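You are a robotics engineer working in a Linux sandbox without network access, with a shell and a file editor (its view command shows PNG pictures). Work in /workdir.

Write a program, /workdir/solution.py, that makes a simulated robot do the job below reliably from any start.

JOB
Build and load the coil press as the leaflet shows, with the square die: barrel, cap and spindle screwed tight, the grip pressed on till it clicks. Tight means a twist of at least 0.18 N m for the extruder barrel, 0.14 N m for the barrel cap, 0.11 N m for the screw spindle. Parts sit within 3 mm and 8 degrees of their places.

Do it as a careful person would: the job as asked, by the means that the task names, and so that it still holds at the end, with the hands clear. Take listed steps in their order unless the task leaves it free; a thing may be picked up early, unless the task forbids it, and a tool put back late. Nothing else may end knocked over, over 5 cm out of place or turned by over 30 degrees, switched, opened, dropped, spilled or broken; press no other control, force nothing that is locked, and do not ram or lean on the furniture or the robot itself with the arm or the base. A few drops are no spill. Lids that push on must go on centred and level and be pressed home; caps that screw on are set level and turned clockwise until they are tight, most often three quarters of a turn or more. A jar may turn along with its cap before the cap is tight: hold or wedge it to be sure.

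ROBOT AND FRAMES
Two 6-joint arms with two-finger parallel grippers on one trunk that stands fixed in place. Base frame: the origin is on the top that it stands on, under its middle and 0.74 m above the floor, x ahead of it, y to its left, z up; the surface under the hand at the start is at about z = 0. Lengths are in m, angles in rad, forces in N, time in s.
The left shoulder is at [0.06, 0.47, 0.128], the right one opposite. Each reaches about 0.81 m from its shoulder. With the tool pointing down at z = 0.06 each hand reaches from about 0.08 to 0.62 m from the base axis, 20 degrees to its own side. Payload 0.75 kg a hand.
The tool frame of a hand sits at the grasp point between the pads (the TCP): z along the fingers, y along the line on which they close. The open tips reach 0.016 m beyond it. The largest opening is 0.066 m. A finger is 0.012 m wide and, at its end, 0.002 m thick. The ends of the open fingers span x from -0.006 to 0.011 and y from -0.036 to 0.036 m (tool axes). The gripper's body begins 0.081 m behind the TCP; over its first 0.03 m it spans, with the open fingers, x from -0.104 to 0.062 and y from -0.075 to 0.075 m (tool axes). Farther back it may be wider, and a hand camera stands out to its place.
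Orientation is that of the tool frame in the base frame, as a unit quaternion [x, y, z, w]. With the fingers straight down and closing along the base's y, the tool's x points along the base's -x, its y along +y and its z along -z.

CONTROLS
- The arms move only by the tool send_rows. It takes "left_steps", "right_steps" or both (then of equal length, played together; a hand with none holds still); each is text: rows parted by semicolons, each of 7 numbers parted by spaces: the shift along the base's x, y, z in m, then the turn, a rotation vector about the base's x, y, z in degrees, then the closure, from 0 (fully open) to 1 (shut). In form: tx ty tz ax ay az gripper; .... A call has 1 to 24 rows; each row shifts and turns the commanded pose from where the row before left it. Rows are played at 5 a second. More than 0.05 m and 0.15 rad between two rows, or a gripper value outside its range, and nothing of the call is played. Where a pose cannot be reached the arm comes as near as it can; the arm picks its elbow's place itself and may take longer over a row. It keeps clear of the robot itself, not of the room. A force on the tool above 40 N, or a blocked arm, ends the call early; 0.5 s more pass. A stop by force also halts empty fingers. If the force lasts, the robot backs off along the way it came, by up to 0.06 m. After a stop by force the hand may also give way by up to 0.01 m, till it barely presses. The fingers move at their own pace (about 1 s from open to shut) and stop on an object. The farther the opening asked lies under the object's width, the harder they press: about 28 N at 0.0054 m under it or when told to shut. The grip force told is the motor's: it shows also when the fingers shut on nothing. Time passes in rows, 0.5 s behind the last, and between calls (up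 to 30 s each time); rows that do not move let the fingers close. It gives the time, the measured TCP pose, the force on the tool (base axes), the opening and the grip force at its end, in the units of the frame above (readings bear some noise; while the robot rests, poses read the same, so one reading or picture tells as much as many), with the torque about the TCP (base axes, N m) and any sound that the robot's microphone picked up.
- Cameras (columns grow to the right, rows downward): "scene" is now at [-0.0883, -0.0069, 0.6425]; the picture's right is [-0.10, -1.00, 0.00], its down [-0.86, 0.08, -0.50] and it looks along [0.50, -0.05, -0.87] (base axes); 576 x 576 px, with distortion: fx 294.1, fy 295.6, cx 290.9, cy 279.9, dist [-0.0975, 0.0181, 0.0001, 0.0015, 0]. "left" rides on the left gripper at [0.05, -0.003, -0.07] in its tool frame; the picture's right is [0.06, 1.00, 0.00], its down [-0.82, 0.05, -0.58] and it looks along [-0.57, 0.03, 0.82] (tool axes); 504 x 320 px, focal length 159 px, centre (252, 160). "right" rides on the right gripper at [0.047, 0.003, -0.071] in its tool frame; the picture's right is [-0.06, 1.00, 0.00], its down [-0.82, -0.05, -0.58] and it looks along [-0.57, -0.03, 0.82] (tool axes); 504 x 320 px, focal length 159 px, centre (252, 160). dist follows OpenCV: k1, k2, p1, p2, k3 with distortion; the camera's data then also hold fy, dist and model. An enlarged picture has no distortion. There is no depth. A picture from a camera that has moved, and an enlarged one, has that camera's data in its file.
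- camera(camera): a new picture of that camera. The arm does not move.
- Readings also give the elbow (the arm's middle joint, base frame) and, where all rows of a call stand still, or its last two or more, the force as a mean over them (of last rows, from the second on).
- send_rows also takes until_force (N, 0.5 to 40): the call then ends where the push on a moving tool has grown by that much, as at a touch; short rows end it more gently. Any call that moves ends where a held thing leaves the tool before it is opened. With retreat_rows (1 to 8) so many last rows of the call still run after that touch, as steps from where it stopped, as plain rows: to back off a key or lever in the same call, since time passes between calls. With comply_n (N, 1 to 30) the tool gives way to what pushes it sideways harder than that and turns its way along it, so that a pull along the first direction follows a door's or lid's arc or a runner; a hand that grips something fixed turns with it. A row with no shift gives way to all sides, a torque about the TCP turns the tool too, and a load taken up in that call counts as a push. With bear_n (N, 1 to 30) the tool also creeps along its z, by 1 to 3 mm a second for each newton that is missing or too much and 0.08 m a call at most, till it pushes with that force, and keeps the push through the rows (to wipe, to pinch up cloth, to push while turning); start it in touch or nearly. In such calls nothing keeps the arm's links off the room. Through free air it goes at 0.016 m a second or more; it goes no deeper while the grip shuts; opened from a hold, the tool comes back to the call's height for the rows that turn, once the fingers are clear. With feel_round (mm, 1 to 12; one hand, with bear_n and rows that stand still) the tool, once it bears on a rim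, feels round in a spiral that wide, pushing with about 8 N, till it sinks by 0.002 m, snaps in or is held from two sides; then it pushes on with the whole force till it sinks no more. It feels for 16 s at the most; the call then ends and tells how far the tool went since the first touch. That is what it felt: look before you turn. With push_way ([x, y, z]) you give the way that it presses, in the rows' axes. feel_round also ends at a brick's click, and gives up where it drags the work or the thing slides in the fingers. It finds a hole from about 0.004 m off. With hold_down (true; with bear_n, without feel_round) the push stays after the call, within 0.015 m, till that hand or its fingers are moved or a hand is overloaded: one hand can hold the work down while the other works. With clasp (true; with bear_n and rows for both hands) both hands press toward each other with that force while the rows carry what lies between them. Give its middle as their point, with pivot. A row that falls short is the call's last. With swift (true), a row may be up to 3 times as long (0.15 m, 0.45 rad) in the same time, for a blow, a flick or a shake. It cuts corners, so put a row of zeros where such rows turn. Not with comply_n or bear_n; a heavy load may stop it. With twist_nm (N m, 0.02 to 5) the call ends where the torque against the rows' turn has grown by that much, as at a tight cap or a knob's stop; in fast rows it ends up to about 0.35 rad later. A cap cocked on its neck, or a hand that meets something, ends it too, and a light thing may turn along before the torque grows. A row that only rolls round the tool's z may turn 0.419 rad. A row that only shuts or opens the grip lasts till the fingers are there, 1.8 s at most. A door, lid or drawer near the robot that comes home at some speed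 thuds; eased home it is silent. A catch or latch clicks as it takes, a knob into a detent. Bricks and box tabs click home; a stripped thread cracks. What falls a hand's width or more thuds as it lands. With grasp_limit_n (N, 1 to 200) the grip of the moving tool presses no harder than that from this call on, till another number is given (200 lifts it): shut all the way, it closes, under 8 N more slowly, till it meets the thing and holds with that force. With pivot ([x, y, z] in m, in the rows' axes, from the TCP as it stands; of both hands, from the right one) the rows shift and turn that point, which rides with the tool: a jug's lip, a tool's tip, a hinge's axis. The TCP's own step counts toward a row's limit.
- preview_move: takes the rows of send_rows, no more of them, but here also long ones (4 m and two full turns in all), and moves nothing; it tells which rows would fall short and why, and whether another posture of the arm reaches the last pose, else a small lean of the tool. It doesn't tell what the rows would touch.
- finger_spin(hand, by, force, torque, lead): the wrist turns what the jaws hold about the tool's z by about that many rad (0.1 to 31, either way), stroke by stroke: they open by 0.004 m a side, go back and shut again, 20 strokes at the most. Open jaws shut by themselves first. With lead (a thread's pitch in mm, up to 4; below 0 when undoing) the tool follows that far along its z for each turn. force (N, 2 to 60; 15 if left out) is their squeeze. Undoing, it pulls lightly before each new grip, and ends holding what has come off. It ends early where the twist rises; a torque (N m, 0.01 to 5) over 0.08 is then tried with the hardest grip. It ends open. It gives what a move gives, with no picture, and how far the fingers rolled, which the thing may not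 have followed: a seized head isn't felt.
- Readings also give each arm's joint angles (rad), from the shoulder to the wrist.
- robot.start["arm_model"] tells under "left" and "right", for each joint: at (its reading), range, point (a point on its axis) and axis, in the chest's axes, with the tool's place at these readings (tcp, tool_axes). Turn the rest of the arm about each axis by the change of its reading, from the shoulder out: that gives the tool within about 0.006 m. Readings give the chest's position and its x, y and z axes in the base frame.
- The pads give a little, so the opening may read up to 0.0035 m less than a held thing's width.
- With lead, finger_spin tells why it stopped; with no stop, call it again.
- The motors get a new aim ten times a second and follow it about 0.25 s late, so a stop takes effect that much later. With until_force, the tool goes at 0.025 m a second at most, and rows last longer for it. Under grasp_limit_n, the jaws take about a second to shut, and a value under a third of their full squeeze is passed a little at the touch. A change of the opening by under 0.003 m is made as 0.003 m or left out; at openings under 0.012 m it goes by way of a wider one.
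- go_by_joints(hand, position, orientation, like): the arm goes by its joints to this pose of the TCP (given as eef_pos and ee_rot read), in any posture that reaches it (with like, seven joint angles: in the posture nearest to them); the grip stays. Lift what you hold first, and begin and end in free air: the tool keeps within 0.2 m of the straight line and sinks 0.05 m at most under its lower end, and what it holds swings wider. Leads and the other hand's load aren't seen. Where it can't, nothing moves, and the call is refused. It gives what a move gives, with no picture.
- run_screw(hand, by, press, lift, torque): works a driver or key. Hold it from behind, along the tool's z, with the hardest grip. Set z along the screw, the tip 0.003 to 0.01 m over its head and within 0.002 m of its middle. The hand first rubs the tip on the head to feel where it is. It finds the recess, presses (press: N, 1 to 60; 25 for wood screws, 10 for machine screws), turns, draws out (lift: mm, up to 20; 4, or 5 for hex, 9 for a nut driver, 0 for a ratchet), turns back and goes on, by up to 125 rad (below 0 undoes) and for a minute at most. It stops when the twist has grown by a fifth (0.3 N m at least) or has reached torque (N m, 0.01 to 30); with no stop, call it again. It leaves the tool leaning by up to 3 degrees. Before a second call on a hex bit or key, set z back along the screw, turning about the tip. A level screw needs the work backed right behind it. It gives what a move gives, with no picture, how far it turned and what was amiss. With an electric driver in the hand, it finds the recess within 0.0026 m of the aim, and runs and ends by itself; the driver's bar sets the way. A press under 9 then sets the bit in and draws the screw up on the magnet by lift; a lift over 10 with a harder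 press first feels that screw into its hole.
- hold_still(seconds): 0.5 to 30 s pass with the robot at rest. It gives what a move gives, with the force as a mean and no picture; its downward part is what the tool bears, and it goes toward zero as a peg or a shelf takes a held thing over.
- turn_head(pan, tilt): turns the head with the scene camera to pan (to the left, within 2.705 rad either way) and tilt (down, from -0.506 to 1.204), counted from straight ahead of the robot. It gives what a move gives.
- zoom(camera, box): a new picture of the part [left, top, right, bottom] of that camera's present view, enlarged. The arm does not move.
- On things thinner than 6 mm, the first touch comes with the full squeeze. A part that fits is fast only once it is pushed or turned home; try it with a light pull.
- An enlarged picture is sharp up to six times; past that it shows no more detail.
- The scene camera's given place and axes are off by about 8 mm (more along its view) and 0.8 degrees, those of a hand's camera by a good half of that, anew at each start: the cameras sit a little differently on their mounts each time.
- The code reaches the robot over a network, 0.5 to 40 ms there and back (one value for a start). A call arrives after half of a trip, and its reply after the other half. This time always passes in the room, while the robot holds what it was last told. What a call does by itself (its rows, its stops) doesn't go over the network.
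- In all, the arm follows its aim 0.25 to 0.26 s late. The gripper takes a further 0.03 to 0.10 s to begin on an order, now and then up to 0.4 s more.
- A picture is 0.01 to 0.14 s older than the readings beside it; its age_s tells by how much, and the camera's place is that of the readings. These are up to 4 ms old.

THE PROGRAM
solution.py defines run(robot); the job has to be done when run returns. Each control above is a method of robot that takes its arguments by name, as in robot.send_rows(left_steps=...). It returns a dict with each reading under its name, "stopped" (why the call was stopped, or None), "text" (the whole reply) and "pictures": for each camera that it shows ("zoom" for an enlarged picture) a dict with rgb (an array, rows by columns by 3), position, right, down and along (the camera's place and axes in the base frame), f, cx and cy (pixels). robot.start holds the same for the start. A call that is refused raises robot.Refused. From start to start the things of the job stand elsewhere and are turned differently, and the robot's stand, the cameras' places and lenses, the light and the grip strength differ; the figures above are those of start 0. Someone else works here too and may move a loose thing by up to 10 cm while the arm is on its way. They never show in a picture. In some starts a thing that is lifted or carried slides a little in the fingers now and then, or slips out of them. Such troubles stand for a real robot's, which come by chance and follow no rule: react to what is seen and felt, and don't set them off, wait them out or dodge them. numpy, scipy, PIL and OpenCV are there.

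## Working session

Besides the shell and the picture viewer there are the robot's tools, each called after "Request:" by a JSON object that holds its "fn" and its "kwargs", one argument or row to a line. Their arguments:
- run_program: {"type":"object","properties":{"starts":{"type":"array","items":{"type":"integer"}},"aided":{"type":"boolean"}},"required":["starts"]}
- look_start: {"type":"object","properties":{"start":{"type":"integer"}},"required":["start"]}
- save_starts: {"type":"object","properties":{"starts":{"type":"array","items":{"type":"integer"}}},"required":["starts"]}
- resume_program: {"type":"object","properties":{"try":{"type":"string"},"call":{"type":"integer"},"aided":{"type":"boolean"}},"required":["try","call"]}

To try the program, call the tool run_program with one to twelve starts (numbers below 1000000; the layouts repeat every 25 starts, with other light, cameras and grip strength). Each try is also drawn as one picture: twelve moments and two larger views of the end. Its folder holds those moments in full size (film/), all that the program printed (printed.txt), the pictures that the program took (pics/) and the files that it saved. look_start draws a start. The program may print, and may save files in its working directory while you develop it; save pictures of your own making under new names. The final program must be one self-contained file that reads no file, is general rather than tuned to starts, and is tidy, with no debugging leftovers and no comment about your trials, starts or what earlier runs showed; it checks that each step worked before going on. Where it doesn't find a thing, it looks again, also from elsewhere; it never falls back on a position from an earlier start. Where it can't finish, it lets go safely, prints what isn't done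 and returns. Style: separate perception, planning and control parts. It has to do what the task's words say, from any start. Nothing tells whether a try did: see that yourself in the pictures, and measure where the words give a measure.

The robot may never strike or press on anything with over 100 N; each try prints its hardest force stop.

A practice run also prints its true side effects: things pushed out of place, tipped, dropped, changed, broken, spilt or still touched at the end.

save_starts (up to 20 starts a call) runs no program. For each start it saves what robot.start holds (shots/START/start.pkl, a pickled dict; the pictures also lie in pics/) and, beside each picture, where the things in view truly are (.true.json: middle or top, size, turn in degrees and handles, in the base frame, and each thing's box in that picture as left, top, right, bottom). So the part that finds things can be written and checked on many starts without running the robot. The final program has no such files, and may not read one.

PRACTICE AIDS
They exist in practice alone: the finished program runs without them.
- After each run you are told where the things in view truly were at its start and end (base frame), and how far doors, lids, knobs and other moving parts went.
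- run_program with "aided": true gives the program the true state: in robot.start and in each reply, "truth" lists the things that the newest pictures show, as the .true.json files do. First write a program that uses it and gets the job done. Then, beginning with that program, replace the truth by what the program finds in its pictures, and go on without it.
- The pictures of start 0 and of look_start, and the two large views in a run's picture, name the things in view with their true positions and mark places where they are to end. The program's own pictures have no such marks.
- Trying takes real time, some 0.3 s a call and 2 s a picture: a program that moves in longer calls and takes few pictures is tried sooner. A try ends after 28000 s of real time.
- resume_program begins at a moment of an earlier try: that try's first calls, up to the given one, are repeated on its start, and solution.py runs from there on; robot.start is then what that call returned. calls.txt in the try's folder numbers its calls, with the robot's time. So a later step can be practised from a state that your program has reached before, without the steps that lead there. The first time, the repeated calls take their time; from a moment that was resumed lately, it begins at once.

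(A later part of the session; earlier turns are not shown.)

```bash
cd /workdir && cat src/p2_vision.py
```

```text
# ======================================================================================
# Perception
# ======================================================================================

# Mean and spread of log(R/G), log(G/B) and log brightness over the picture's median.
COLOURS = {
    "brass": ((0.39, 1.10, 0.0), (0.14, 0.33, 3.0)),
    "red": ((1.05, 0.30, 0.0), (0.22, 0.17, 3.0)),
    "clay": ((0.78, 0.55, 0.0), (0.12, 0.14, 3.0)),
    "blue": ((-0.30, -0.45, 0.0), (0.25, 0.28, 3.0)),
    "green": ((-0.08, 0.28, -0.5), (0.09, 0.13, 0.8)),
    "white": ((0.12, 0.23, 0.45), (0.06, 0.08, 0.45)),
    "steel": ((0.18, 0.27, 0.0), (0.2, 0.22, 3.0)),
    "black": ((0.17, 0.2, -1.4), (0.2, 0.25, 0.45)),
    "glint": ((0.08, 0.14, -0.3), (0.05, 0.08, 0.55)),      # of the lamp, on a black face
    "wood": ((0.52, 0.68, 0.0), (0.09, 0.14, 3.0)),
}
TABLE_HUE = np.float32([0.21, 0.32])
BOARD_HUE = np.float32([0.18, 0.31])

# How far a fit may stray from its guess: along the frame's axes, and about them.
FREE = np.array([0.02, 0.02, 0.02, 0.2, 0.2, 0.2])
CLOSE = np.array([0.004, 0.004, 0.004, 0.2, 0.2, 0.2])
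SNUG = np.array([0.002, 0.002, 0.004, 0.02, 0.02, 0.2])
RESTING = np.array([0.02, 0.02, 0.004, 0.2, 0.2, 0.2])
STANDING = np.array([0.02, 0.02, 0.02, 0.03, 0.03, 0.2])
UPRIGHT = np.array([0.02, 0.02, 0.02, 0.005, 0.005, 0.2])
LEVEL = np.array([0.02, 0.02, 0.02, 0.0015, 0.0015, 0.2])
FLAT = np.array([0.05, 0.05, 0.002, 0.005, 0.005, 0.2])


class View:
    """An undistorted picture and the pose of its camera in the working frame."""

    def __init__(self, picture, pose=None):
        self.rgb = picture["rgb"]
        self.f = picture["f"]
        self.centre = np.array([picture["cx"], picture["cy"]]) - 0.5
        self.pose = pose or camera_pose(picture)
        self.size = np.array(self.rgb.shape[1::-1])
        self.free = np.ones(self.rgb.shape[:2], np.uint8)
        self._maps = {}

    def project(self, points):
        local = (np.asarray(points) - self.pose.p) @ self.pose.R
        return self.f * local[..., :2] / np.maximum(local[..., 2:], 1e-3) + self.centre

    @property
    def matrix(self):
        return np.array([[self.f, 0, self.centre[0]], [0, self.f, self.centre[1]], [0, 0, 1]])

    def ray(self, pixel):
        return self.pose.R @ np.append((np.asarray(pixel) - self.centre) / self.f, 1)

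    def on_level(self, pixel, height):
        ray = self.ray(pixel)
        return self.pose.p + ray * (height - self.pose.p[2]) / ray[2]

    def pixel_size(self, point):
        return float((point - self.pose.p) @ self.pose.axis) / self.f

    def hide(self, points, margin=4):
        """Ignore from now on what lies behind the convex body that the points span."""
        hull = cv2.convexHull(np.clip(self.project(points), -9000, 9000).astype(np.int32))
        cv2.fillConvexPoly(self.free, hull, 0)
        cv2.polylines(self.free, [hull], True, 0, 2 * margin)
        self._maps = {}

    def hide_body(self, shape, pose, margin=4):
        for z0, z1, _, outer in shape.tubes:
            self.hide(pose([outer * heading(a) + z * Z for a in around(16) for z in (z0, z1)]), margin)
        for box in shape.boxes:
            self.hide(pose(list(product(*box.T))), margin)

    def hide_mask(self, mask, margin=4):
        self.free[cv2.dilate(mask, np.ones((2 * margin + 1,) * 2)) > 0] = 0
        self._maps = {}

    def shows(self, pixels):
        within = ((pixels > 3) & (pixels < self.size - 4)).all(-1)
        x, y = np.clip(np.round(pixels).astype(int), 0, self.size - 1).T
        return within & (self.free[y, x] > 0)

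    @cached_property
    def tone(self):
        return cv2.GaussianBlur(np.log(self.rgb.astype(np.float32) + 25), (0, 0), 1.0)

    @cached_property
    def chroma(self):
        level = np.log(cv2.GaussianBlur(self.rgb.astype(np.float32), (0, 0), 1.2) + 4)
        red, green, blue = cv2.split(level)
        light = np.maximum(green - np.percentile(green[::4, ::4], 60), -1.4)
        return np.dstack([red - green, green - blue, light]).astype(np.float32)

    def likeness(self, colour):
        """How well each pixel fits one of the COLOURS, from 0 to 1."""
        if colour not in self._maps:
            mean, spread = np.float32(COLOURS[colour])
            off = (((self.chroma - mean) / spread) ** 2).sum(2)
            self._maps[colour] = 1 / (1 + (off / 3) ** 2)
        return self._maps[colour]

    def oriented_edges(self, shrink, crisp=False):
        """Edge evidence for eight directions of the normal, in a picture shrunk so often.

        With crisp, soft shading like that of polished metal does not count.
        """
        if (shrink, crisp) not in self._maps:
            small = shrunk(self.tone, shrink)
            if crisp:
                small = small - cv2.GaussianBlur(small, (0, 0), 2.5)
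            gx, gy = cv2.Sobel(small, -1, 1, 0) / 8, cv2.Sobel(small, -1, 0, 1) / 8
            xx, yy, xy = (gx * gx).sum(2), (gy * gy).sum(2), (gx * gy).sum(2)
            hidden = shrunk(self.free.astype(np.float32), shrink) < 0.99
            maps = []
            for twice in around(8):
                along = (xx - yy) * np.cos(twice) + 2 * xy * np.sin(twice)
                evidence = np.float32(np.maximum(along, 0) ** 2 / (xx + yy + 0.03 ** 2) ** 2)
                evidence = cv2.blur(cv2.dilate(evidence, np.ones((2, 2))), (2, 2), anchor=(0, 0))
                maps.append(np.where(hidden, np.float32(0.3), evidence))
            self._maps[shrink, crisp] = maps
        return self._maps[shrink, crisp]

    def nearest_edges(self, pixels, normals, spread):
        """For each pixel, the offset along its normal to the best edge, and its strength."""
        steps = np.arange(-int(2.5 * spread) - 3, int(2.5 * spread) + 4)
        across = normals[:, ::-1] * [1, -1]
        grid = (pixels[:, None, None] + normals[:, None, None] * steps[:, None, None]
                + across[:, None, None] * np.array([-2, 0, 2])[:, None])
        grid = grid.reshape(len(pixels), -1, 2).astype(np.float32)
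        tones = cv2.remap(self.tone, grid, None, cv2.INTER_LINEAR, None, cv2.BORDER_REPLICATE)
        tones = tones.reshape(len(pixels), -1, 3, 3).mean(2)
        slope = np.linalg.norm(tones[:, 2:] - tones[:, :-2], axis=2) / 2
        before, here, after = slope[:, :-2], slope[:, 1:-1], slope[:, 2:]
        strength = ((here >= before) & (here > after)) * here ** 2 / (here ** 2 + 0.025 ** 2)
        best = (strength * np.exp(-0.5 * (steps[2:-2] / spread) ** 2)).argmax(1)
        pick = np.arange(len(pixels)), best
        bend = np.minimum(before[pick] - 2 * here[pick] + after[pick], -1e-9)
        offsets = steps[2:-2][best] + np.clip(0.5 * (before[pick] - after[pick]) / bend, -1, 1)
        return offsets, strength[pick] * self.shows(pixels + normals * offsets[:, None])


def colour_cast(view, board):
    """By how much the hue of the board's wood is off in a view."""
    grid = product(np.arange(-0.3, 0.301, 0.01), np.arange(-0.1, 0.101, 0.01), [BOARD.height])
    pixels = view.project(board(list(grid)))
    x, y = np.round(pixels[view.shows(pixels)]).astype(int).T
    return np.median(view.chroma[y, x, :2], axis=0) - BOARD_HUE if len(x) > 50 else 0


def camera_pose(picture):
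    axes = np.column_stack([picture["right"], picture["down"], picture["along"]])
    return Pose(Rotation.from_matrix(axes).as_matrix(), picture["position"])


def overhead(views, low, high, grain=0.0008):
    """Views from one place, joined to a view straight down on the table from low to high."""
    eye = views[0].pose.p
    columns, rows = np.round((np.subtract(high, low) / grain)[::-1]).astype(int)
    cy, cx = (np.array(high) - eye[:2]) / grain
    whole = View({"rgb": np.zeros((rows, columns, 3), np.uint8), "f": eye[2] / grain,
                  "cx": cx, "cy": cy}, Pose(np.column_stack([-Y, -X, -Z]), eye))
    whole.free[:] = 0
    for view in sorted(views, key=lambda view: view.f):
        rgb = cv2.GaussianBlur(view.rgb, (0, 0), max(0.4 * view.f / whole.f, 0.3))
        warp = whole.matrix @ whole.pose.R.T @ view.pose.R @ np.linalg.inv(view.matrix)
        inside = cv2.warpPerspective(np.pad(view.free[3:-3, 3:-3], 3), warp, (columns, rows)) > 0
        whole.rgb[inside] = cv2.warpPerspective(rgb, warp, (columns, rows))[inside]
        whole.free[inside] = 1
    whole.chroma[..., :2] += TABLE_HUE - np.median(whole.chroma[whole.free > 0][::9, :2], axis=0)
    return whole


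def shrunk(image, times):
    rows, columns = image.shape[0] // times, image.shape[1] // times
    return cv2.resize(image[:rows * times, :columns * times], (columns, rows),
                      interpolation=cv2.INTER_AREA)


@dataclass
class Sighting:
    pose: Pose
    edges: float = 0.0      # share of the expected edges that the picture bears out
    colour: float = 0.0     # share of the body that has the expected colour
    all_round: float = 0.0  # like edges, but low if one side of the body is hidden or lacking

    @property
    def score(self):
        return self.all_round * (0.3 + 0.7 * self.colour)

    @property
    def sure(self):
        """Whether a sighting from close by can be trusted."""
        return self.score > 0.34 and self.edges + self.score > 0.92


def sectors(pixels, normals):
    """Masks that part edge pixels by their direction from the middle and by the way they run."""
    ways = pixels - (pixels.min(0) + pixels.max(0)) / 2
    along = np.linalg.eigh(np.cov(ways.T))[1][:, 1]
    axes = np.column_stack([along, along[::-1] * [1, -1]])
    ways = ways @ axes / (np.abs(ways @ axes).max(0) + 1e-9)
    sector = np.round(np.arctan2(ways[:, 1], ways[:, 0]) / np.pi * 4) % 8
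    sector += 8 * (np.abs(normals @ along) > 0.6)
    return [sector == value for value in np.unique(sector)]


def all_round(means, masks):
    """A mean of sectors' means that the weakest pull down."""
    weights = [min(mask.sum(), 10) for mask in masks]
    return np.exp(np.average(np.log(np.add(means, 0.15)), axis=0, weights=weights)) - 0.15


def edges_in_picture(view, shape, pose, spacing, ribs_below=0.0):
    """The shape's visible edge points, about spacing pixels apart: place, pixel and normal."""
    size = view.pixel_size(pose(shape.hull.mean(0)))
    points, tangents = shape.edges(pose.inv(view.pose.p), max(spacing * size, 0.0005),
                                   size < ribs_below)
    points = pose(points)
    pixels = view.project(points)
    along = view.project(points + 1e-4 * tangents @ pose.R.T) - pixels
    along /= np.linalg.norm(along, axis=1, keepdims=True) + 1e-12
    return points, pixels, along[:, ::-1] * [1, -1]


def slide_to_match(view, shape, colour, pose, radius):
    """Shift a pose across the line of sight, by radius at most, to where it fits best."""
    middle = pose(shape.hull.mean(0))
    size = view.pixel_size(middle)
    shrink = int(np.clip(round(0.0008 / size), 1, 4))
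    reach = int(min(radius / (size * shrink), 110)) + 1
    _, pixels, normals = edges_in_picture(view, shape, pose, 4 * shrink, 0.001)
    maps = view.oriented_edges(shrink, shape.shiny)
    bins = np.round(np.arctan2(normals[:, 1], normals[:, 0]) / np.pi * 8).astype(int) % 8

    def gather(layers, places, outside):
        total = np.full((2 * reach + 1,) * 2, outside * len(places), np.float32)
        for layer, (x, y) in zip(layers, np.round((places + 0.5) / shrink - 0.5).astype(int)):
            patch = layer[max(y - reach, 0):max(y + reach + 1, 0),
                          max(x - reach, 0):max(x + reach + 1, 0)]
            top, left = max(reach - y, 0), max(reach - x, 0)
            total[top:top + patch.shape[0], left:left + patch.shape[1]] += patch - outside
        return total / max(len(places), 1)

    masks = sectors(pixels, normals)
    score = all_round([gather([maps[b] for b in bins[mask]], pixels[mask], 0.15) for mask in masks],
                      masks)
    if colour:
        tint = shrunk(np.where(view.free, view.likeness(colour), np.float32(0.4)), shrink)
        core = view.project(pose(shape.core))
        score *= 0.3 + 0.7 * gather([tint] * len(core), core, 0.2)
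    row, column = np.unravel_index(score.argmax(), score.shape)
    pixel = view.project(middle) + shrink * np.array([column - reach, row - reach])
    shift = view.pose.p + view.ray(pixel) * size * view.f - middle
    return float(score.max()), pose.shifted(shift)


def fit_edges(view, shape, pose, spreads, prior, doubt):
    """Refine a pose until the shape's edges lie on the picture's, held loosely to a prior."""
    middle = shape.hull.mean(0)
    for spread in spreads:
        points, pixels, normals = edges_in_picture(view, shape, pose, 4, 0.00055 * (spread < 3))
        if view.shows(pixels).sum() < 8:
            break
        offsets, weights = view.nearest_edges(pixels, normals, spread)
        weights = weights * view.shows(pixels)
        local = (points - view.pose.p) @ view.pose.R
        depth = local[:, 2:]
        slope = np.hstack([normals, -(normals * local[:, :2]).sum(1, keepdims=True) / depth])
        slope = slope * view.f / depth @ view.pose.R.T
        centre = pose(middle)
        jacobian = np.hstack([slope, np.cross(points - centre, slope)])
        pull = 2 * spread ** 2 / doubt ** 2
        wanted = np.r_[prior(middle) - centre, rotvec(prior.R @ pose.R.T)]
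        step = np.zeros(6)
        for _ in range(4):
            trust = weights / (1 + ((offsets - jacobian @ step) / (0.5 * spread)) ** 2)
            step = np.linalg.solve(jacobian.T * trust @ jacobian + np.diag(pull),
                                   jacobian.T @ (trust * offsets) + pull * wanted)
        pose = pose.turned(rot(step[3:]), centre).shifted(step[:3])
    return pose


def judge(view, shape, colour, pose):
    _, pixels, normals = edges_in_picture(view, shape, pose, 3, 0.001)
    shown = view.shows(pixels)
    if shown.sum() < 8:
        return Sighting(pose)
    offsets, strength = view.nearest_edges(pixels[shown], normals[shown], 1.5)
    tint = 1.0
    if colour:
        core = view.project(pose(shape.core))
        x, y = np.round(core[view.shows(core)]).astype(int).T
        looks = [view.likeness(look)[y, x] for look in [colour] + ["glint"] * (colour == "black")]
        tint = float(np.max(looks, axis=0).mean()) if len(x) else 0.5
    support, masks = np.full(len(pixels), 0.25), sectors(pixels, normals)
    support[shown] = strength * np.exp(-0.5 * offsets ** 2)
    return Sighting(pose, float(support[shown].mean()), tint,
                    float(all_round([support[mask].mean() for mask in masks], masks)))


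def locate(view, shape, colour, guesses, radius, doubt=FREE, keep=4):
    """The best sighting of a shape within radius of any of the guessed poses."""
    middle = shape.hull.mean(0)
    if radius > 0:
        slid = sorted((slide_to_match(view, shape, colour, guess, radius) for guess in guesses),
                      key=lambda match: -match[0])
        guesses = [pose for _, pose in slid[:keep]]
    wide = float(np.clip(0.0016 / view.pixel_size(guesses[0](middle)), 2.5, 7))
    long = np.ptp(shape.hull[:, 2]) > 0.075 and doubt[3] > 0.1

    def refine(pose, prior, first):
        spreads = np.geomspace(first, 1.3, 3 + int(first))
        return judge(view, shape, colour, fit_edges(view, shape, pose, spreads, prior, doubt))

    def polish(best, prior):
        """A fit may stop short in distance, and that of a long shape in its direction: start again."""
        shares = [share for share in (-0.08, -0.045, -0.02, 0, 0.02, 0.045, 0.08)
                  if abs(share) * norm(best.pose(middle) - view.pose.p) < 2 * doubt[2]]
        restarts = [product(shares, [0], [0])]
        if long:
            restarts = [product([0], [0], (-0.13, -0.08, -0.04, 0.04, 0.08, 0.13)),
                        product(shares, (-0.16, -0.08, 0, 0.08, 0.16), [0])]
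        for changes in restarts:
            first, centre = best.pose, best.pose(middle)
            sight = centre - view.pose.p
            for share, tilt, roll in changes:
                turn = rot(tilt * unit(np.cross(first.axis, sight)) + roll * unit(sight))
                start = first.turned(turn, centre).shifted(share * sight)
                if radius > 0 or doubt is RESTING:
                    _, start = slide_to_match(view, shape, None, start, 0.005)
                best = max(best, refine(start, prior, max(wide / 2, 2)), key=lambda seen: seen.score)
        if len(shape.ribs) and long:    # a thread also fits some turns off
            starts = [best.pose.shifted(by * best.pose.axis) for by in np.arange(-0.012, 0.013, 0.002)]
            best = max(best, *(refine(start, start, 2.5) for start in starts),
                       key=lambda seen: seen.score + seen.edges)
        return best

    fits = [max(((refine(pose, pose, wide), pose) for pose in guesses), key=lambda fit: fit[0].score)]
    if long and radius > 0.01:      # glints on steel may lead a good guess's first fit astray
        fits += [(Sighting(pose), pose) for pose in guesses[:2]]
    return max((polish(*fit) for fit in fits), key=lambda seen: seen.score)


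def peaks(view, colour, size, count):
    """Pixels amid the patches, so many pixels wide, that have most of a colour and of edges."""
    size = int(np.clip(size, 5, 150))
    tint = shrunk(view.likeness(colour) * view.free, 2)
    busy = np.max(view.oriented_edges(2), axis=0) * shrunk(view.free, 2)
    worth = cv2.blur(tint, (size // 3 + 1,) * 2) * cv2.blur(busy, (size // 2 + 3,) * 2)
    found = []
    for _ in range(count):
        _, _, _, pixel = cv2.minMaxLoc(worth)
        found.append(2 * np.array(pixel))
        cv2.circle(worth, pixel, int(0.45 * size), 0, -1)
    return found


def scan(view, part, floor):
    """The likeliest sightings of a loose part anywhere in a view; floor gives the support's height."""
    rise = min(part.height, part.width) / 2 + 0.008 * (part.height < 0.01)
    size = max(part.width, 0.036) / view.pixel_size(view.on_level(view.size / 2, 0))
    dull = part.colour in ("steel", "white")
    matches = []
    for pixel in peaks(view, part.colour, size, 20 if dull else 5):
        middle = view.on_level(pixel, floor(view.on_level(pixel, rise)) + rise)
        if view.ray(pixel)[2] < -0.3:
            matches += [slide_to_match(view, part.shape, part.colour, guess,
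                                       max(0.5 * part.height, 0.025))
                        for guess in attitudes(part, middle)]
    groups = []
    for _, pose in sorted(matches, key=lambda match: -match[0]):
        near = [group for group in groups if norm(part.middle(pose) - part.middle(group[0])) < 0.025]
        if near:
            near[0].append(pose)
        elif len(groups) < 3 + dull:
            groups.append([pose])
    return [locate(view, part.shape, part.colour, group[:10 if dull else 4], 0, RESTING)
            for group in groups]


def find_parts(view, parts, floor, refuted=()):
    """Poses of loose parts in a view, other than the (part, point) pairs known to be false.

    The parts that stand out most claim their places first and are then hidden.
    """
    places, steel = {}, [BARREL, SPINDLE, ROUND_DIE]
    tinted = [part for part in parts if part not in steel]
    for some, least in [(tinted, 0.5), *(([part], 0.4) for part in steel), (parts, 0.3)]:
        sightings = [(part, seen) for part in some if part in parts and part not in places
                     for seen in scan(view, part, floor)]
        for part, seen in sorted(sightings, key=lambda pair: -pair[1].score):
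            if (part not in places and seen.score > least
                    and view.shows(view.project(seen.pose(part.shape.core))).mean() > 0.5
                    and all(other is not part or norm(part.middle(seen.pose) - point) > 0.02
                            for other, point in refuted)):
                places[part] = seen.pose
                view.hide_body(part.shape, seen.pose, 1)
    return places


def find_flat(view, shape, point, radius, step=0.06):
    """A sighting of a shape that stands flat within radius of a point, turned by up to a half turn."""
    guesses = [Pose(rot_z(yaw), point) for yaw in np.arange(0, np.pi, step)]
    return locate(view, shape, None, guesses, radius, FLAT, keep=8)


def find_board(coarse, fine, point):
    """The board in overhead views, whose scale is off by as much as the camera's height is."""
    rough = find_flat(coarse, BOARD.shape, point, 0.33).pose
    guesses = [rough.turned(rot_z(yaw), rough.p).shifted(share * (coarse.pose.p - rough.p))
               for share in np.arange(-0.075, 0.076, 0.0125) for yaw in (-0.03, 0, 0.03)]
    slid = sorted((slide_to_match(coarse, BOARD.shape, None, guess, 0.06) for guess in guesses),
                  key=lambda match: -match[0])
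    fits = [locate(coarse, BOARD.shape, None, [pose], 0, LEVEL).pose for _, pose in slid[:8]]
    return max((locate(fine, BOARD.shape, None, [pose], 0.005, UPRIGHT) for pose in fits),
               key=lambda seen: seen.score)


def patches(mask, least):
    """The connected patches of a mask that have more than so many pixels, the largest first."""
    mask = cv2.morphologyEx(mask.astype(np.uint8), cv2.MORPH_OPEN, np.ones((3, 3)))
    _, labels, stats, _ = cv2.connectedComponentsWithStats(mask)
    areas = stats[1:, cv2.CC_STAT_AREA]
    return [labels == 1 + i for i in np.argsort(-areas) if areas[i] > least]


def leaflet_faces(pose):
    """The corners of the leaflet's foot and of its sheet."""
    return np.split(pose(LEAFLET_EDGES.lines.reshape(-1, 3)), [8])


def find_leaflet(table):
    """The leaflet's pose in a coarse overhead view, where it is the largest pale patch."""
    redness, yellowness = cv2.split(table.chroma[..., :2] - TABLE_HUE)
    pale = patches((redness + yellowness < -0.1) & (redness > -0.22) & (table.free > 0), 2000)
    if not pale:
        return None

    def misfit(pose):
        drawn = np.zeros(table.free.shape, np.uint8)
        for face in leaflet_faces(pose):
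            cv2.fillConvexPoly(drawn, cv2.convexHull(table.project(face).astype(np.int32)), 1)
        return (drawn != pale[0]).sum()

    below = table.pose.p * [1, 1, 0]
    ways = np.array([table.on_level(pixel, 0) for pixel in np.argwhere(pale[0])[::10, ::-1]]) - below
    middle = below + unit(ways.mean(0)) * (np.linalg.norm(ways, axis=1).min() + 0.096)
    guesses = [slide_to_match(table, LEAFLET_EDGES, None, Pose(rot_z(yaw), middle), 0.08)[1]
               for yaw in around(100)]
    return locate(table, LEAFLET_EDGES, None, sorted(guesses, key=misfit)[:4], 0, FLAT).pose


def find_stand(table, press, floor):
    """The stand in an overhead view, by its green foot and the shape that rises from it."""
    outline = stacked([(press, 0), (block(75, 55, 13.5), 0)])
    feet = [table.on_level(pixel, 0.03) for pixel in peaks(table, "green", 110, 2)]
    rough = max((find_flat(table, outline, [*foot[:2], floor(foot)], 0.04, 0.13) for foot in feet),
                key=lambda seen: seen.score)
    top = locate(table, press, None, [rough.pose], 0.025, FLAT).pose
    return max(rough, find_flat(table, outline, top.p, 0, 0.13), key=lambda seen: seen.score)


def find_cloths(table):
    """A mask of the large patches of an overhead view that are greener or bluer than wood."""
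    odd = ((table.chroma[..., 0] < TABLE_HUE[0] - 0.25) & (table.free > 0)).astype(np.uint8)
    cloths = np.zeros(odd.shape, np.uint8)
    for patch in patches(cv2.morphologyEx(odd, cv2.MORPH_CLOSE, np.ones((15, 15))), 4500):
        closed = cv2.morphologyEx(patch.astype(np.uint8), cv2.MORPH_CLOSE, np.ones((45, 45)))
        outlines, _ = cv2.findContours(closed, cv2.RETR_EXTERNAL, cv2.CHAIN_APPROX_SIMPLE)
        cv2.drawContours(cloths, outlines, -1, 1, -1)
    return cloths


def find_floor(table):
    """A mask of the rug that an overhead view shows beyond the table's edge."""
    warmth = cv2.blur(table.chroma[..., :2] - TABLE_HUE, (9, 9))
    grain = cv2.resize(cv2.blur(np.max(table.oriented_edges(2), axis=0), (9, 9)), table.size)
    rug = ((warmth > 0.04) & (warmth < 0.35)).all(2) & (grain > 0.25) & (table.free > 0)
    beyond = [patch for patch in patches(rug, 15000) if patch[:40].any() or patch[-40:].any()]
    return np.any([np.zeros(rug.shape), *beyond], axis=0).astype(np.uint8)


def find_mount(view, opening):
    """The hand camera's true pose in the tool frame, from where it sees the fingers."""
    guesses = [Pose(p=depth * view.pose.axis) for depth in np.arange(-0.02, 0.021, 0.002)]
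    fingers = locate(view, finger_outline(opening), None, guesses, 0.02,
                     np.repeat([0.006, 0.004], 3), keep=5)
    return fingers.pose.inv @ view.pose


def fit_offsets(chain, sightings, surveyed):
    """Joint zero errors that make all sightings of an upright landmark agree, and its place.

    A sighting is the joint angles as read and the landmark's pose in the tool frame.
    """
    doubt = np.radians([2.5, 1.5, 1.5, 5, 4, 4])

    def misfit(unknown):
        offsets, place = unknown[:6], unknown[6:]
        seen = [chain.forward(q + offsets) @ pose for q, pose in sightings]
        return np.concatenate([offsets / doubt, (place - surveyed) / [0.008, 0.008, 0.003],
                               *(np.r_[(pose.p - place) / 0.0007, pose.axis[:2] / 0.008]
                                 for pose in seen)])

    fit = least_squares(misfit, np.r_[np.zeros(6), surveyed], x_scale=0.01)
    fit = least_squares(misfit, fit.x, x_scale=0.01, loss="soft_l1")
    return fit.x[:6], fit.x[6:], float(np.median(np.abs(fit.fun[9:])))
```

```bash
cd /workdir && cat src/p3_planning.py
```

```text
# ======================================================================================
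# Planning
# ======================================================================================

JOINTS = [0, 1, 3, 4, 5, 6]     # the readings list a third joint that these arms lack
LIMIT_MARGINS = np.array([0.17, 0.06, 0.17, 0.17, 0.17, 0.17])
DETOUR = 9                      # the cost of having to lay a part down once more
HOVER = 0.04                    # height from which the hand comes down on a thing


class Chain:
    """Kinematics of one arm: waist, shoulder, elbow and a spherical wrist."""

    def __init__(self, start, hand):
        model = start["arm_model"][hand]
        points = np.array(model["point"]) + start["chest position"]
        at = np.array(model["at"])[JOINTS]
        self.limits = np.array(model["range"])[JOINTS]
        self.sense = np.sign(model["axis"][0][2])
        self.shoulder = points[1]
        upper = points[3] - points[1]
        self.upper, self.fore = norm(upper), norm(points[5] - points[3])
        self.hand = norm(np.add(model["tcp"], start["chest position"]) - points[5])
        self.crook = np.arctan2(upper @ heading(self.sense * at[0]), upper[2]) - at[1]

    def links(self, q):
        """The elbow's place, the wrist's place and the tool's pose."""
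        waist = rot_z(self.sense * q[0])
        elbow = self.shoulder + waist @ rot_y(q[1] + self.crook)[:, 2] * self.upper
        forearm = waist @ rot_y(q[1] + q[2])
        wrist = elbow + forearm[:, 2] * self.fore
        R = forearm @ rot_z(self.sense * q[3]) @ rot_y(q[4]) @ rot_z(self.sense * q[5])
        return elbow, wrist, Pose(R, wrist + R[:, 2] * self.hand)

    def forward(self, q):
        return self.links(q)[2]

    def jacobian(self, q, point):
        """How a point of the tool frame shifts, and the tool turns, with each joint."""
        tool = self.forward(q)
        moved = [self.forward(q + nudge) for nudge in 1e-5 * np.eye(6)]
        return np.array([np.r_[pose(point) - tool(point), rotvec(pose.R @ tool.R.T)]
                         for pose in moved]).T / 1e-5

    def stretch(self, pose):
        """How much of its full length the arm needs for a pose."""
        return norm(pose.at(-self.hand) - self.shoulder) / (self.upper + self.fore)

    def inverse(self, pose):
        """Joint angles for a pose, or as near to it as the arm stretches."""
        wrist = pose.at(-self.hand) - self.shoulder
        azimuth, out, span = np.arctan2(wrist[1], wrist[0]), norm(wrist[:2]), norm(wrist)
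        cosine = (self.upper ** 2 + span ** 2 - self.fore ** 2) / (2 * self.upper * span)
        upper = np.arctan2(out, wrist[2]) - np.arccos(np.clip(cosine, -1, 1))
        fore = np.arctan2(out - self.upper * np.sin(upper), wrist[2] - self.upper * np.cos(upper))
        rest = (rot_z(azimuth) @ rot_y(fore)).T @ pose.R
        return np.array([self.sense * azimuth, upper - self.crook, fore - upper + self.crook,
                         self.sense * np.arctan2(rest[1, 2], rest[0, 2]),
                         np.arccos(np.clip(rest[2, 2], -1, 1)),
                         self.sense * np.arctan2(rest[2, 1], -rest[2, 0])])

    def strain(self, pose):
        """How awkward a pose is: 0 is easy, infinity is out of range or singular."""
        q, stretch = self.inverse(pose), self.stretch(pose)
        room = (np.minimum(q - self.limits[:, 0], self.limits[:, 1] - q) - LIMIT_MARGINS).min()
        if not 0.3 < stretch < 0.985 or room < 0 or q[4] < 0.2:
            return np.inf
        return (12 * max(stretch - 0.87, 0) + 30 * max(stretch - 0.96, 0) + max(0.33 - room, 0)
                + 1.5 * max(0.6 - q[4], 0) + 0.1 * abs(q[3]) + 0.05 * abs(q[5]))

    def dead_band(self, q):
        """Each joint's mean of command minus reading, and half the width of its dead band."""
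        _, wrist, tool = self.links(q)
        near, far = np.array([wrist - self.shoulder, tool.p - self.shoulder]) @ heading(self.sense * q[0])
        lever = max(0.525 * near + 0.475 * far - 0.45, -0.25)
        return (np.array([0, -17.1 - 62.4 * lever, -10.6 - 15 * (far - near), 0, 0, 0]) / 1000,
                np.array([2.9, 18.7 + 28.3 * lever, 8.5, 1.8, 2.8, 3.3]) / 1000)

    def facing(self, point, lean=0.0, roll=0.0, swing=0.0):
        """A tool pose: pointing down, leant outward (or swung aside from that), rolled."""
        out = point - self.shoulder
        R = rot_z(np.arctan2(out[1], out[0]) + swing) @ rot_y(np.pi - lean) @ rot_z(roll)
        return Pose(R, point)


def hand_spheres(opening, load=()):
    """The gripper, and the points of what it holds, as rows of x, y, z, radius."""
    body = [(x, y, z) for x in np.linspace(-0.104, 0.062, 8) for y in np.linspace(-0.075, 0.075, 7)
            for z in (-0.081, -0.111) if x > -0.06 or abs(y) < 0.04]
    fingers = np.hstack([np.vstack([TIPS + side * opening / 2 * Y, finger_points(opening, side)])
                         for side in (1, -1)])
    points = np.vstack([fingers.reshape(-1, 3), np.reshape(load, (-1, 3))])
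    bulges = [(0.05, 0, -0.07, 0.017), (-0.075, 0, -0.125, 0.035), (0, 0, -0.135, 0.05),
              (0, 0, -0.17, 0.045)]
    return np.vstack([np.column_stack([points, np.zeros(len(points))]),
                      np.column_stack([body, np.full(len(body), 0.003)]), bulges])


def arm_spheres(chain, q, hand):
    elbow, wrist, tool = chain.links(q)
    flanks = np.outer([0.026, -0.026], heading(chain.sense * q[0] + np.pi / 2))
    return np.vstack([np.column_stack([tool(hand[:, :3]), hand[:, 3]]),
                      np.linspace([*wrist, 0.045], [*elbow, 0.045], 9),
                      *(np.linspace([*elbow + flank, 0.04], [*chain.shoulder + flank, 0.04], 10)[:-3]
                        for flank in flanks)])


class World:
    """Where everything stands, as far as it is known."""

    def __init__(self):
        self.places = {}        # pose of each loose or built-in part, and of the fixtures
        self.built = []
        self.mishaps = []       # tool poses at which looking for or grasping a part has failed

    def press(self):
        """The shape of the press's top parts as built so far, in the stand's frame."""
        layers = [STAND, *self.built]
        drawn = [part for part in layers if part is STAND or part.thread][-2:]
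        return stacked([(part.shape, part.seat) for part in drawn],
                       [(part.shape, part.seat) for part in layers if part not in drawn])

    def floor(self, points, margin=0.0):
        """The height of the table or the board under points, the board widened by a margin."""
        local = np.abs(self.places[BOARD].inv(points))
        return BOARD.height * (local < BOARD.shape.bounds[1] + margin)[..., :2].all(-1)

    def rested(self, part, pose, eye, leeway):
        """A sighted pose, moved along the line of sight until it rests on the floor, within a leeway."""
        if (np.abs(self.places[STAND].inv(part.middle(pose))[:2]) < STAND.shape.bounds[1][:2]).all():
            return pose
        points, sight = pose(part.shape.hull), part.middle(pose) - eye
        sunk = (self.floor(points, -0.006) - points[:, 2]).max()
        raised = (points[:, 2] - self.floor(points, 0.006)).min()
        lift = max(sunk - leeway / 2, 0) - max(raised - leeway - 0.009 * (part in RAILS), 0)
        return pose.shifted(lift * sight / min(sight[2], -0.5 * norm(sight)))

    def neighbours(self, part):
        """The small things so near a loose part that they may be in the fingers' way."""
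        outline = self.places[part](part.shape.hull)
        return [other for other, pose in self.places.items()
                if other in ORDER + BYSTANDERS and other not in [part, *self.built]
                and other.shape.distance(pose.inv(outline)).min() < 0.03]

    def may_lean(self, part, pose):
        """Whether rails, the board's edge or a thing next to it could prop a part up."""
        outline = pose(part.shape.hull)
        spheres = np.column_stack([outline, np.zeros(len(outline))])
        return (part in RAILS or self.floor(outline, 0.004).max() > self.floor(outline, -0.004).min()
                or self.clearance(spheres, [part, BOARD], False) < 0.003)

    def misgiving(self, tool):
        """How often something has gone wrong at a tool pose like this one."""
        return sum(norm(tool.p - other.p) < 0.06 and (tool.R * other.R).sum() > 2.75
                   for other in self.mishaps)

    def move_press(self, stand):
        self.places[STAND] = stand
        self.places.update({part: stand.shifted(part.seat * Z) for part in self.built})

    def clearance(self, spheres, ignore=(), table=True):
        """The least gap, up to 0.1, between the spheres and any thing not ignored."""
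        points, radii = spheres[:, :3], spheres[:, 3]
        gap = min(float((points[:, 2] - radii).min()), 0.1) if table else 0.1
        for thing, pose in self.places.items():
            if thing not in ignore:
                local = pose.inv(points)
                low, high = thing.shape.bounds
                near = np.maximum(low - local, local - high).max(1) - radii < gap
                if near.any():
                    gap = min(gap, float((thing.shape.distance(local[near]) - radii[near]).min()))
        return gap


def joint_span(a, b):
    return float((np.abs(b - a) * [2.2, 2.2, 1.6, 1, 1, 0.8]).max())


def grasp(part, azimuth, lean, side=1):
    """A tool pose in a part's frame, leaning from its axis; the ring is taken by its wall."""
    R = rot_z(azimuth) @ rot_y(np.pi - lean)
    height = part.hold - ((TIPS - PINCH) @ R[2]).min()
    return Pose(R, height * Z) @ Pose(p=side * 0.02515 * Y * (part is RING) - PINCH)


def grasps(part, pose):
    """Ways to take a part from above: a cost, its pose with x turned downhill, a grasp of that."""
    leans = np.radians([-120, -105, -90, -78, -65, -50, -35, -20, 0,
                        15, 24, 32, 40, 46, 52, 56, 59.5, 62, 65, 71, 77, 90, 105, 120])
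    for end in ends(part, pose):
        if end.axis[2] < 0.9:
            end = end @ Pose(rot_z(np.arctan2(-end.R[2, 1], -end.R[2, 0])))
        upright = end.axis[2] > 0.75
        spare = part.height - part.hold - 0.006 if upright and part.stands else 0
        for azimuth, lean, side in product(around(36 if upright else 72), leans,
                                           (1, -1)[:1 + (part is RING)]):
            way = grasp(part, azimuth, lean, side)
            R = end.R @ way.R
            slant = np.arccos(-R[2, 2].clip(-1, 1))
            if slant < 1.14 and abs(R[2, 1]) < 0.5:
                cost = (1.5 * abs(R[2, 1]) + 0.4 * slant + 20 * max(slant - 1.06, 0)
                        + 0.5 * max(way.R[2, 0], 0))
                for rise in np.arange(0, max(spare, 0.001), 0.0039):
                    yield cost + 100 * rise, end, way.shifted(rise * Z)


def bearing(tool):
    """The azimuth that a tool faces, square to the line on which its fingers close."""
    return float(np.arctan2(-tool.R[0, 1], tool.R[1, 1]))


def approach_width(part, spare=0.016):
    return min(part.width + spare, FULL_OPENING)


@dataclass
class Carry:
    """A way to bring a part from one pose to another in one grasp."""
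    cost: float
    source: Pose
    grasp: Pose
    target: Pose
    opening: float = None       # of the fingers as they come down on it


class Planner:
    """Finds postures, routes and grasps for one arm that keep clear of the world."""

    def __init__(self, world, arm):
        self.world, self.arm, self.chain = world, arm, arm.chain
        self.hand = arm.spheres()
        self.efforts, self.picks = {}, {}

    def gap(self, q, hand=None, ignore=()):
        spheres = arm_spheres(self.chain, q, self.hand if hand is None else hand)
        return self.world.clearance(spheres, ignore)

    def route(self, goal):
        """Joint postures that lead to the goal posture, raising the arm where need be, or None."""
        start = self.arm.q
        ends = [(q, min(self.gap(q), 0.025) - 0.003) for q in (start, goal)]

        def clear(a, b, margin):
            return all(self.gap(q) >= min(margin, *(gap + 0.06 * joint_span(q, end)
                                                    for end, gap in ends))
                       for q in np.linspace(a, b, 2 + int(joint_span(a, b) / 0.05)))

        def raised(q, by):
            return np.clip(q + by * np.array([0, -1, 0.2, 0, 0.5, 0]), *self.chain.limits.T)

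        lifts = sorted(product((0, 0.12, 0.25, 0.45, 0.7), repeat=2), key=sum)
        detours = [[raised(start, a), raised(goal, b)] for a, b in lifts]
        chance = np.random.default_rng(0)
        for a, b in lifts[3:] * 3:
            via = raised((start + goal) / 2, 0.4) + chance.normal(0, 0.3, 6) * [1, 1, 1, 0, 0, 0]
            detours.append([raised(start, a), via, raised(goal, b)])
        for margin, detour in product((0.025, 0.012, 0.004), detours):
            corners = [start, *detour, goal]
            if all(clear(a, b, margin) for a, b in zip(corners, corners[1:])):
                return corners[1:]
        return None

    def escape(self):
        """A tool pose next to the present one at which the arm has more room."""
        steps = 0.015 * np.array(list(product((0, -1, 1), (0, -1, 1), (1, 0))))
        return max(map(self.arm.pose.shifted, steps), key=lambda tool: self.gap(self.chain.inverse(tool)))

    def viewpoints(self, point, distances=(0.085, 0.13, 0.2), slant=0.0):
        """Tool poses from which the hand's camera sees a point well, the easiest first.

        slant is the angle from the vertical that the line of sight should have at least.
        """
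        found = []
        for distance, lean, roll, swing in product(distances, (0, 0.3, 0.6, 0.9),
                                                   np.arange(-3, 4) * 0.85, (0, -0.7, 0.7)):
            tool = self.chain.facing(point, lean, roll, swing) @ Pose(p=(-0.015, 0, -distance))
            askew = angle_between(point - tool(self.arm.mount.p), -Z)
            cost = (self.chain.strain(tool) + 0.6 * max(askew - 0.4, 5 * (slant - askew), 0)
                    + 0.2 * lean + 3 * distance + 0.5 * self.world.misgiving(tool))
            if ((lean or not swing) and cost < np.inf and askew < 1.05
                    and self.gap(self.chain.inverse(tool)) > 0.03):
                found.append((cost, tool))
        return [tool for _, tool in sorted(found, key=lambda entry: entry[0])]

    def overviews(self, point):
        """Tool poses from which the hand's camera looks nearly straight down on a point."""
        found, inward = [], unit((self.chain.shoulder - point) * [1, 1, 0])
        for slant, lean, roll, swing in product((0.1, 0.2, 0.3), (0, 0.3, 0.6, 0.9, 1.1),
                                                np.arange(-6, 7) * 0.45, (0, -0.6, 0.6)):
            R = self.chain.facing(point, lean, roll, swing).R
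            tool = Pose(R, point + 0.1 * (Z + slant * inward) - R @ self.arm.mount.p)
            view = self.arm.outlook(tool)
            off_centre = np.abs(2 * view.project(point) / view.size - 1).max()
            cost = self.chain.strain(tool) + 3 * slant + 0.5 * off_centre
            if cost < np.inf and off_centre < 0.7 and self.gap(self.chain.inverse(tool)) > 0.015:
                if self.arm.mask(view, tool).shows(view.project([point]))[0]:
                    found.append((cost, tool))
        return [tool for _, tool in sorted(found, key=lambda entry: entry[0])]

    def vantages(self, tool, shape, pose, level):
        """Poses near a tool pose that show a shape past the load, above all from a level up."""
        aside, found = tool.R[:, 1], []
        for side, back, up in product((0, 0.035, -0.035, 0.065, -0.065), (0, 0.03, 0.06, -0.03),
                                      (0.02, 0.045, 0.07)):
            near = tool.shifted(side * aside - back * np.cross(aside, Z) + up * Z)
            if self.chain.strain(near) < np.inf and self.gap(self.chain.inverse(near)) > 0.008:
                view = self.arm.mask(self.arm.outlook(near), near)
                points, pixels, _ = edges_in_picture(view, shape, pose, 3)
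                shown = view.shows(pixels)
                steep = unit(view.pose.p - [*pose.p[:2], level])[2]
                worth = shown.mean() + np.mean([0, *shown[points[:, 2] > level]]) + min(steep, 0.55)
                found.append((5 * norm(near.p - tool.p) - worth, near))
        return [near for _, near in sorted(found, key=lambda entry: entry[0])]

    def has_room(self, part, tool, opening=None, hover=HOVER):
        """Whether the hand can come straight down to a part at this tool pose, and shut."""
        margin = min(part.hold / 2, 0.002)
        hand = np.vstack([hand_spheres(opening or approach_width(part)),
                          hand_spheres(part.width)[:20]])
        return all(self.chain.strain(tool.shifted(up * Z)) < np.inf
                   and self.gap(self.chain.inverse(tool.shifted(up * Z)), hand, [part]) > margin
                   for up in (0, hover / 2, hover))

    def reaches(self, part, spot):
        """Whether the hand can come down on a spot at all."""
        return any(self.has_room(part, self.chain.facing(spot + 0.03 * Z, lean, 0, swing))
                   for lean, swing in product((0.7, 1.0, 0.4), (0, 0.5, -0.5, 1, -1)))

    def effort(self, part, tool):
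        """The cost of letting a part go at this tool pose; it is infinite without room."""
        key = (part, *np.round(np.r_[200 * tool.p, 20 * tool.R[:, :2].ravel()]))
        if key not in self.efforts:
            cost = self.chain.strain(tool) + 0.3 * angle_between(tool.axis, -Z)
            hover = HOVER if tool.p[2] < 0.15 else HOVER / 2     # high up, the reach is short
            fits = cost < np.inf and self.has_room(part, tool.shifted(0.004 * Z), None, hover)
            self.efforts[key] = cost if fits else np.inf
        return self.efforts[key]

    def first_turn(self, part, tool):
        """Cost and angle of turning a part in the grasp that brought it, so that its thread takes."""
        options, worst = [], 0
        for angle in (0, 0.5, 1):
            turned = tool.turned(rot_z(-angle), self.world.places[STAND].p)
            worst = max(worst, self.effort(part, turned)) if worst < np.inf else worst
            options.append((worst + 1.2 * (1 - angle), angle))
        return min(options)

    def setting(self, part, way, targets):
        """The cost and pose of the easiest target for a part in this grasp."""
        def cost(target):
            if part.thread and target.p[2] > part.entry:    # on the press
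                return self.first_turn(part, target @ way)[0]
            return self.effort(part, target @ way)

        return min(((cost(target), target) for target in targets), key=lambda pair: pair[0],
                   default=(np.inf, None))

    def carry(self, part, source, targets):
        """The easiest way to take a part to one of the targets(grasp); its cost may be infinite."""
        if source not in self.picks:
            picks = [(cost + self.chain.strain(end @ way) + 0.7 * self.world.misgiving(end @ way),
                      end, way) for cost, end, way in grasps(part, source)]
            self.picks[source] = sorted(picks, key=lambda pick: pick[0])
        best = Carry(np.inf, source, None, None)
        outline = source(part.shape.hull)
        lift = np.clip((self.world.floor(outline) - outline[:, 2]).max(), 0, 0.003) * Z
        for cost, end, way in self.picks[source]:
            if cost + 0.2 >= best.cost:
                break
            setting, target = self.setting(part, way, targets(way))
            for risk, spare in ((0, 0.016), (1.5, 0.006)):
                carry = Carry(cost + risk + 1.5 * setting, end, way, target, approach_width(part, spare))
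                if carry.cost < best.cost and self.has_room(part, (end @ way).shifted(lift), carry.opening):
                    best = carry
        return best

    def upright(self, point, way, swings=(0, 18, -18, 34, -34, 50, -50, 70, -70, 150, -150)):
        """Upright poses at a point that turn a grasp of the part to various bearings."""
        ahead = bearing(self.chain.facing(point))
        return [Pose(rot_z(ahead + swing - bearing(way)), point) for swing in np.radians(swings)]

    def entries(self, part, way):
        """The poses in which a part in this grasp can begin to enter the press."""
        stand = self.world.places[STAND]
        if part is DIE:
            return [Pose(rot_z(yaw), stand.at(part.entry)) for yaw in around(4, stand.yaw)]
        if part is RING:    # it is drawn taut across the arm, where that is soft
            return self.upright(stand.at(part.entry), way, (0, 15, -15, 30, -30))
        return self.upright(stand.at(part.entry), way)

    def delivery(self, part, source):
        """The easiest way to take a part straight to the press, with the camera above its rim."""
        def targets(way):
            return self.entries(part, way) if way.axis[2] < (-0.42 if part.stands else -0.3) else []

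        return self.carry(part, source, targets)

    def unloading(self):
        """A way to set the load down on any free spot, held as it is, whatever its attitude."""
        part, held = self.arm.part, self.arm.held
        for lean, spot in product((0.6, 0.3, 0.9, 0), free_spots(self.world, part, [self.arm])):
            load = self.chain.facing(spot, lean) @ held
            load = load.shifted(spot - [*part.middle(load)[:2], load(part.shape.hull)[:, 2].min()])
            if self.has_room(part, (load @ held.inv).shifted(0.004 * Z)):
                return Carry(0, None, held.inv, load)
        raise Trouble(f"there is no room to put down the {part.name}")

    def stroke(self, part, pose):
        """Lean, first bearing and angle of a long and easy stroke for screwing a part."""
        ahead, found = bearing(self.chain.facing(pose.p)), []
        for lean, half, swing in product(np.radians([15, 24, 32, 40, 48, 56]),
                                         (0.75, 0.6, 0.45, 0.3), (0, 0.3, -0.3)):
            tools = [Pose(p=pose.p) @ grasp(part, ahead + swing + k * half, lean)
                     for k in (1, 0.5, 0, -0.5, -1)]
            cost = max(map(self.chain.strain, tools)) - 1.5 * half + 0.2 * lean
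            found.append((cost, tools, (lean, ahead + swing + half, 2 * half)))
        for cost, tools, stroke in sorted(found, key=lambda entry: entry[0]):
            if cost < np.inf and all(self.has_room(part, tool) for tool in tools):
                return stroke
        raise Trouble(f"the hand has no room to turn the {part.name}")


def free_spots(world, part, arms):
    """Places of the board with room for a part, the one that the arms reach best first."""
    board, found = world.places[BOARD], []
    radius = max(part.shape.bounds[1][0], part.height / 2)
    for x, y in product(np.arange(-0.3, 0.301, 0.02), np.arange(-0.11, 0.111, 0.02)):
        spot = board([x, y, BOARD.height])
        room = world.clearance(np.array([[*spot + 0.02 * Z, 0]]), [part, BOARD], False) - radius
        if room > 0.012 and abs(y) + radius < 0.135:
            reach = max(norm(spot - arm.chain.shoulder) for arm in arms)
            found.append((reach - 1.5 * min(room, 0.045), spot))
    spots = []
    for _, spot in sorted(found, key=lambda entry: entry[0]):
        if all(norm(spot - other) > 0.035 for other in spots):
            spots.append(spot)
    return spots


def ferrying(world, part, arm, builder, limit=np.inf):
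    """The easiest way for an arm to lay a part where the builder, or itself, can take it on.

    Its cost is infinite if there is none under the limit.
    """
    mover, taker = Planner(world, arm), Planner(world, builder)
    stages = [(spot, taker) for spot in free_spots(world, part, [arm, builder])
              if mover.reaches(part, spot) and taker.reaches(part, spot)][:10]
    if arm is not builder:
        stages += [(spot, mover) for spot in free_spots(world, part, [arm])
                   if mover.reaches(part, spot)][:4]
    level = Pose(rot_y(np.pi / 2), (-part.height / 2, 0, part.shape.bounds[1][0]))
    choices = [([Pose(p=spot)], taker) for spot, taker in stages if part.stands]
    choices += [([Pose(rot_z(yaw), spot) @ level for yaw in around(12)], taker)
                for spot, taker in stages if part.lies]
    best = Carry(np.inf, None, None, None)
    for count, (rests, taker) in enumerate(choices):
        if min(best.cost, limit) < min(2.4 + 0.4 * count, DETOUR):
            break
        for rest in rests:
            def targets(way):
                return mover.upright(rest.p, way) if rest.axis[2] > 0.9 else [rest]

            if arm.part:
                cost, target = mover.setting(part, arm.held.inv, targets(arm.held.inv))
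                carry = Carry(1.5 * cost, None, arm.held.inv, target)
            else:
                carry = mover.carry(part, world.places[part], targets)
            if carry.cost + 0.5 < min(best.cost, limit):
                carry.cost = max(carry.cost, 1.2) + min(taker.delivery(part, rest).cost, DETOUR)
                best = carry if carry.cost < min(best.cost, limit) else best
    return best
```

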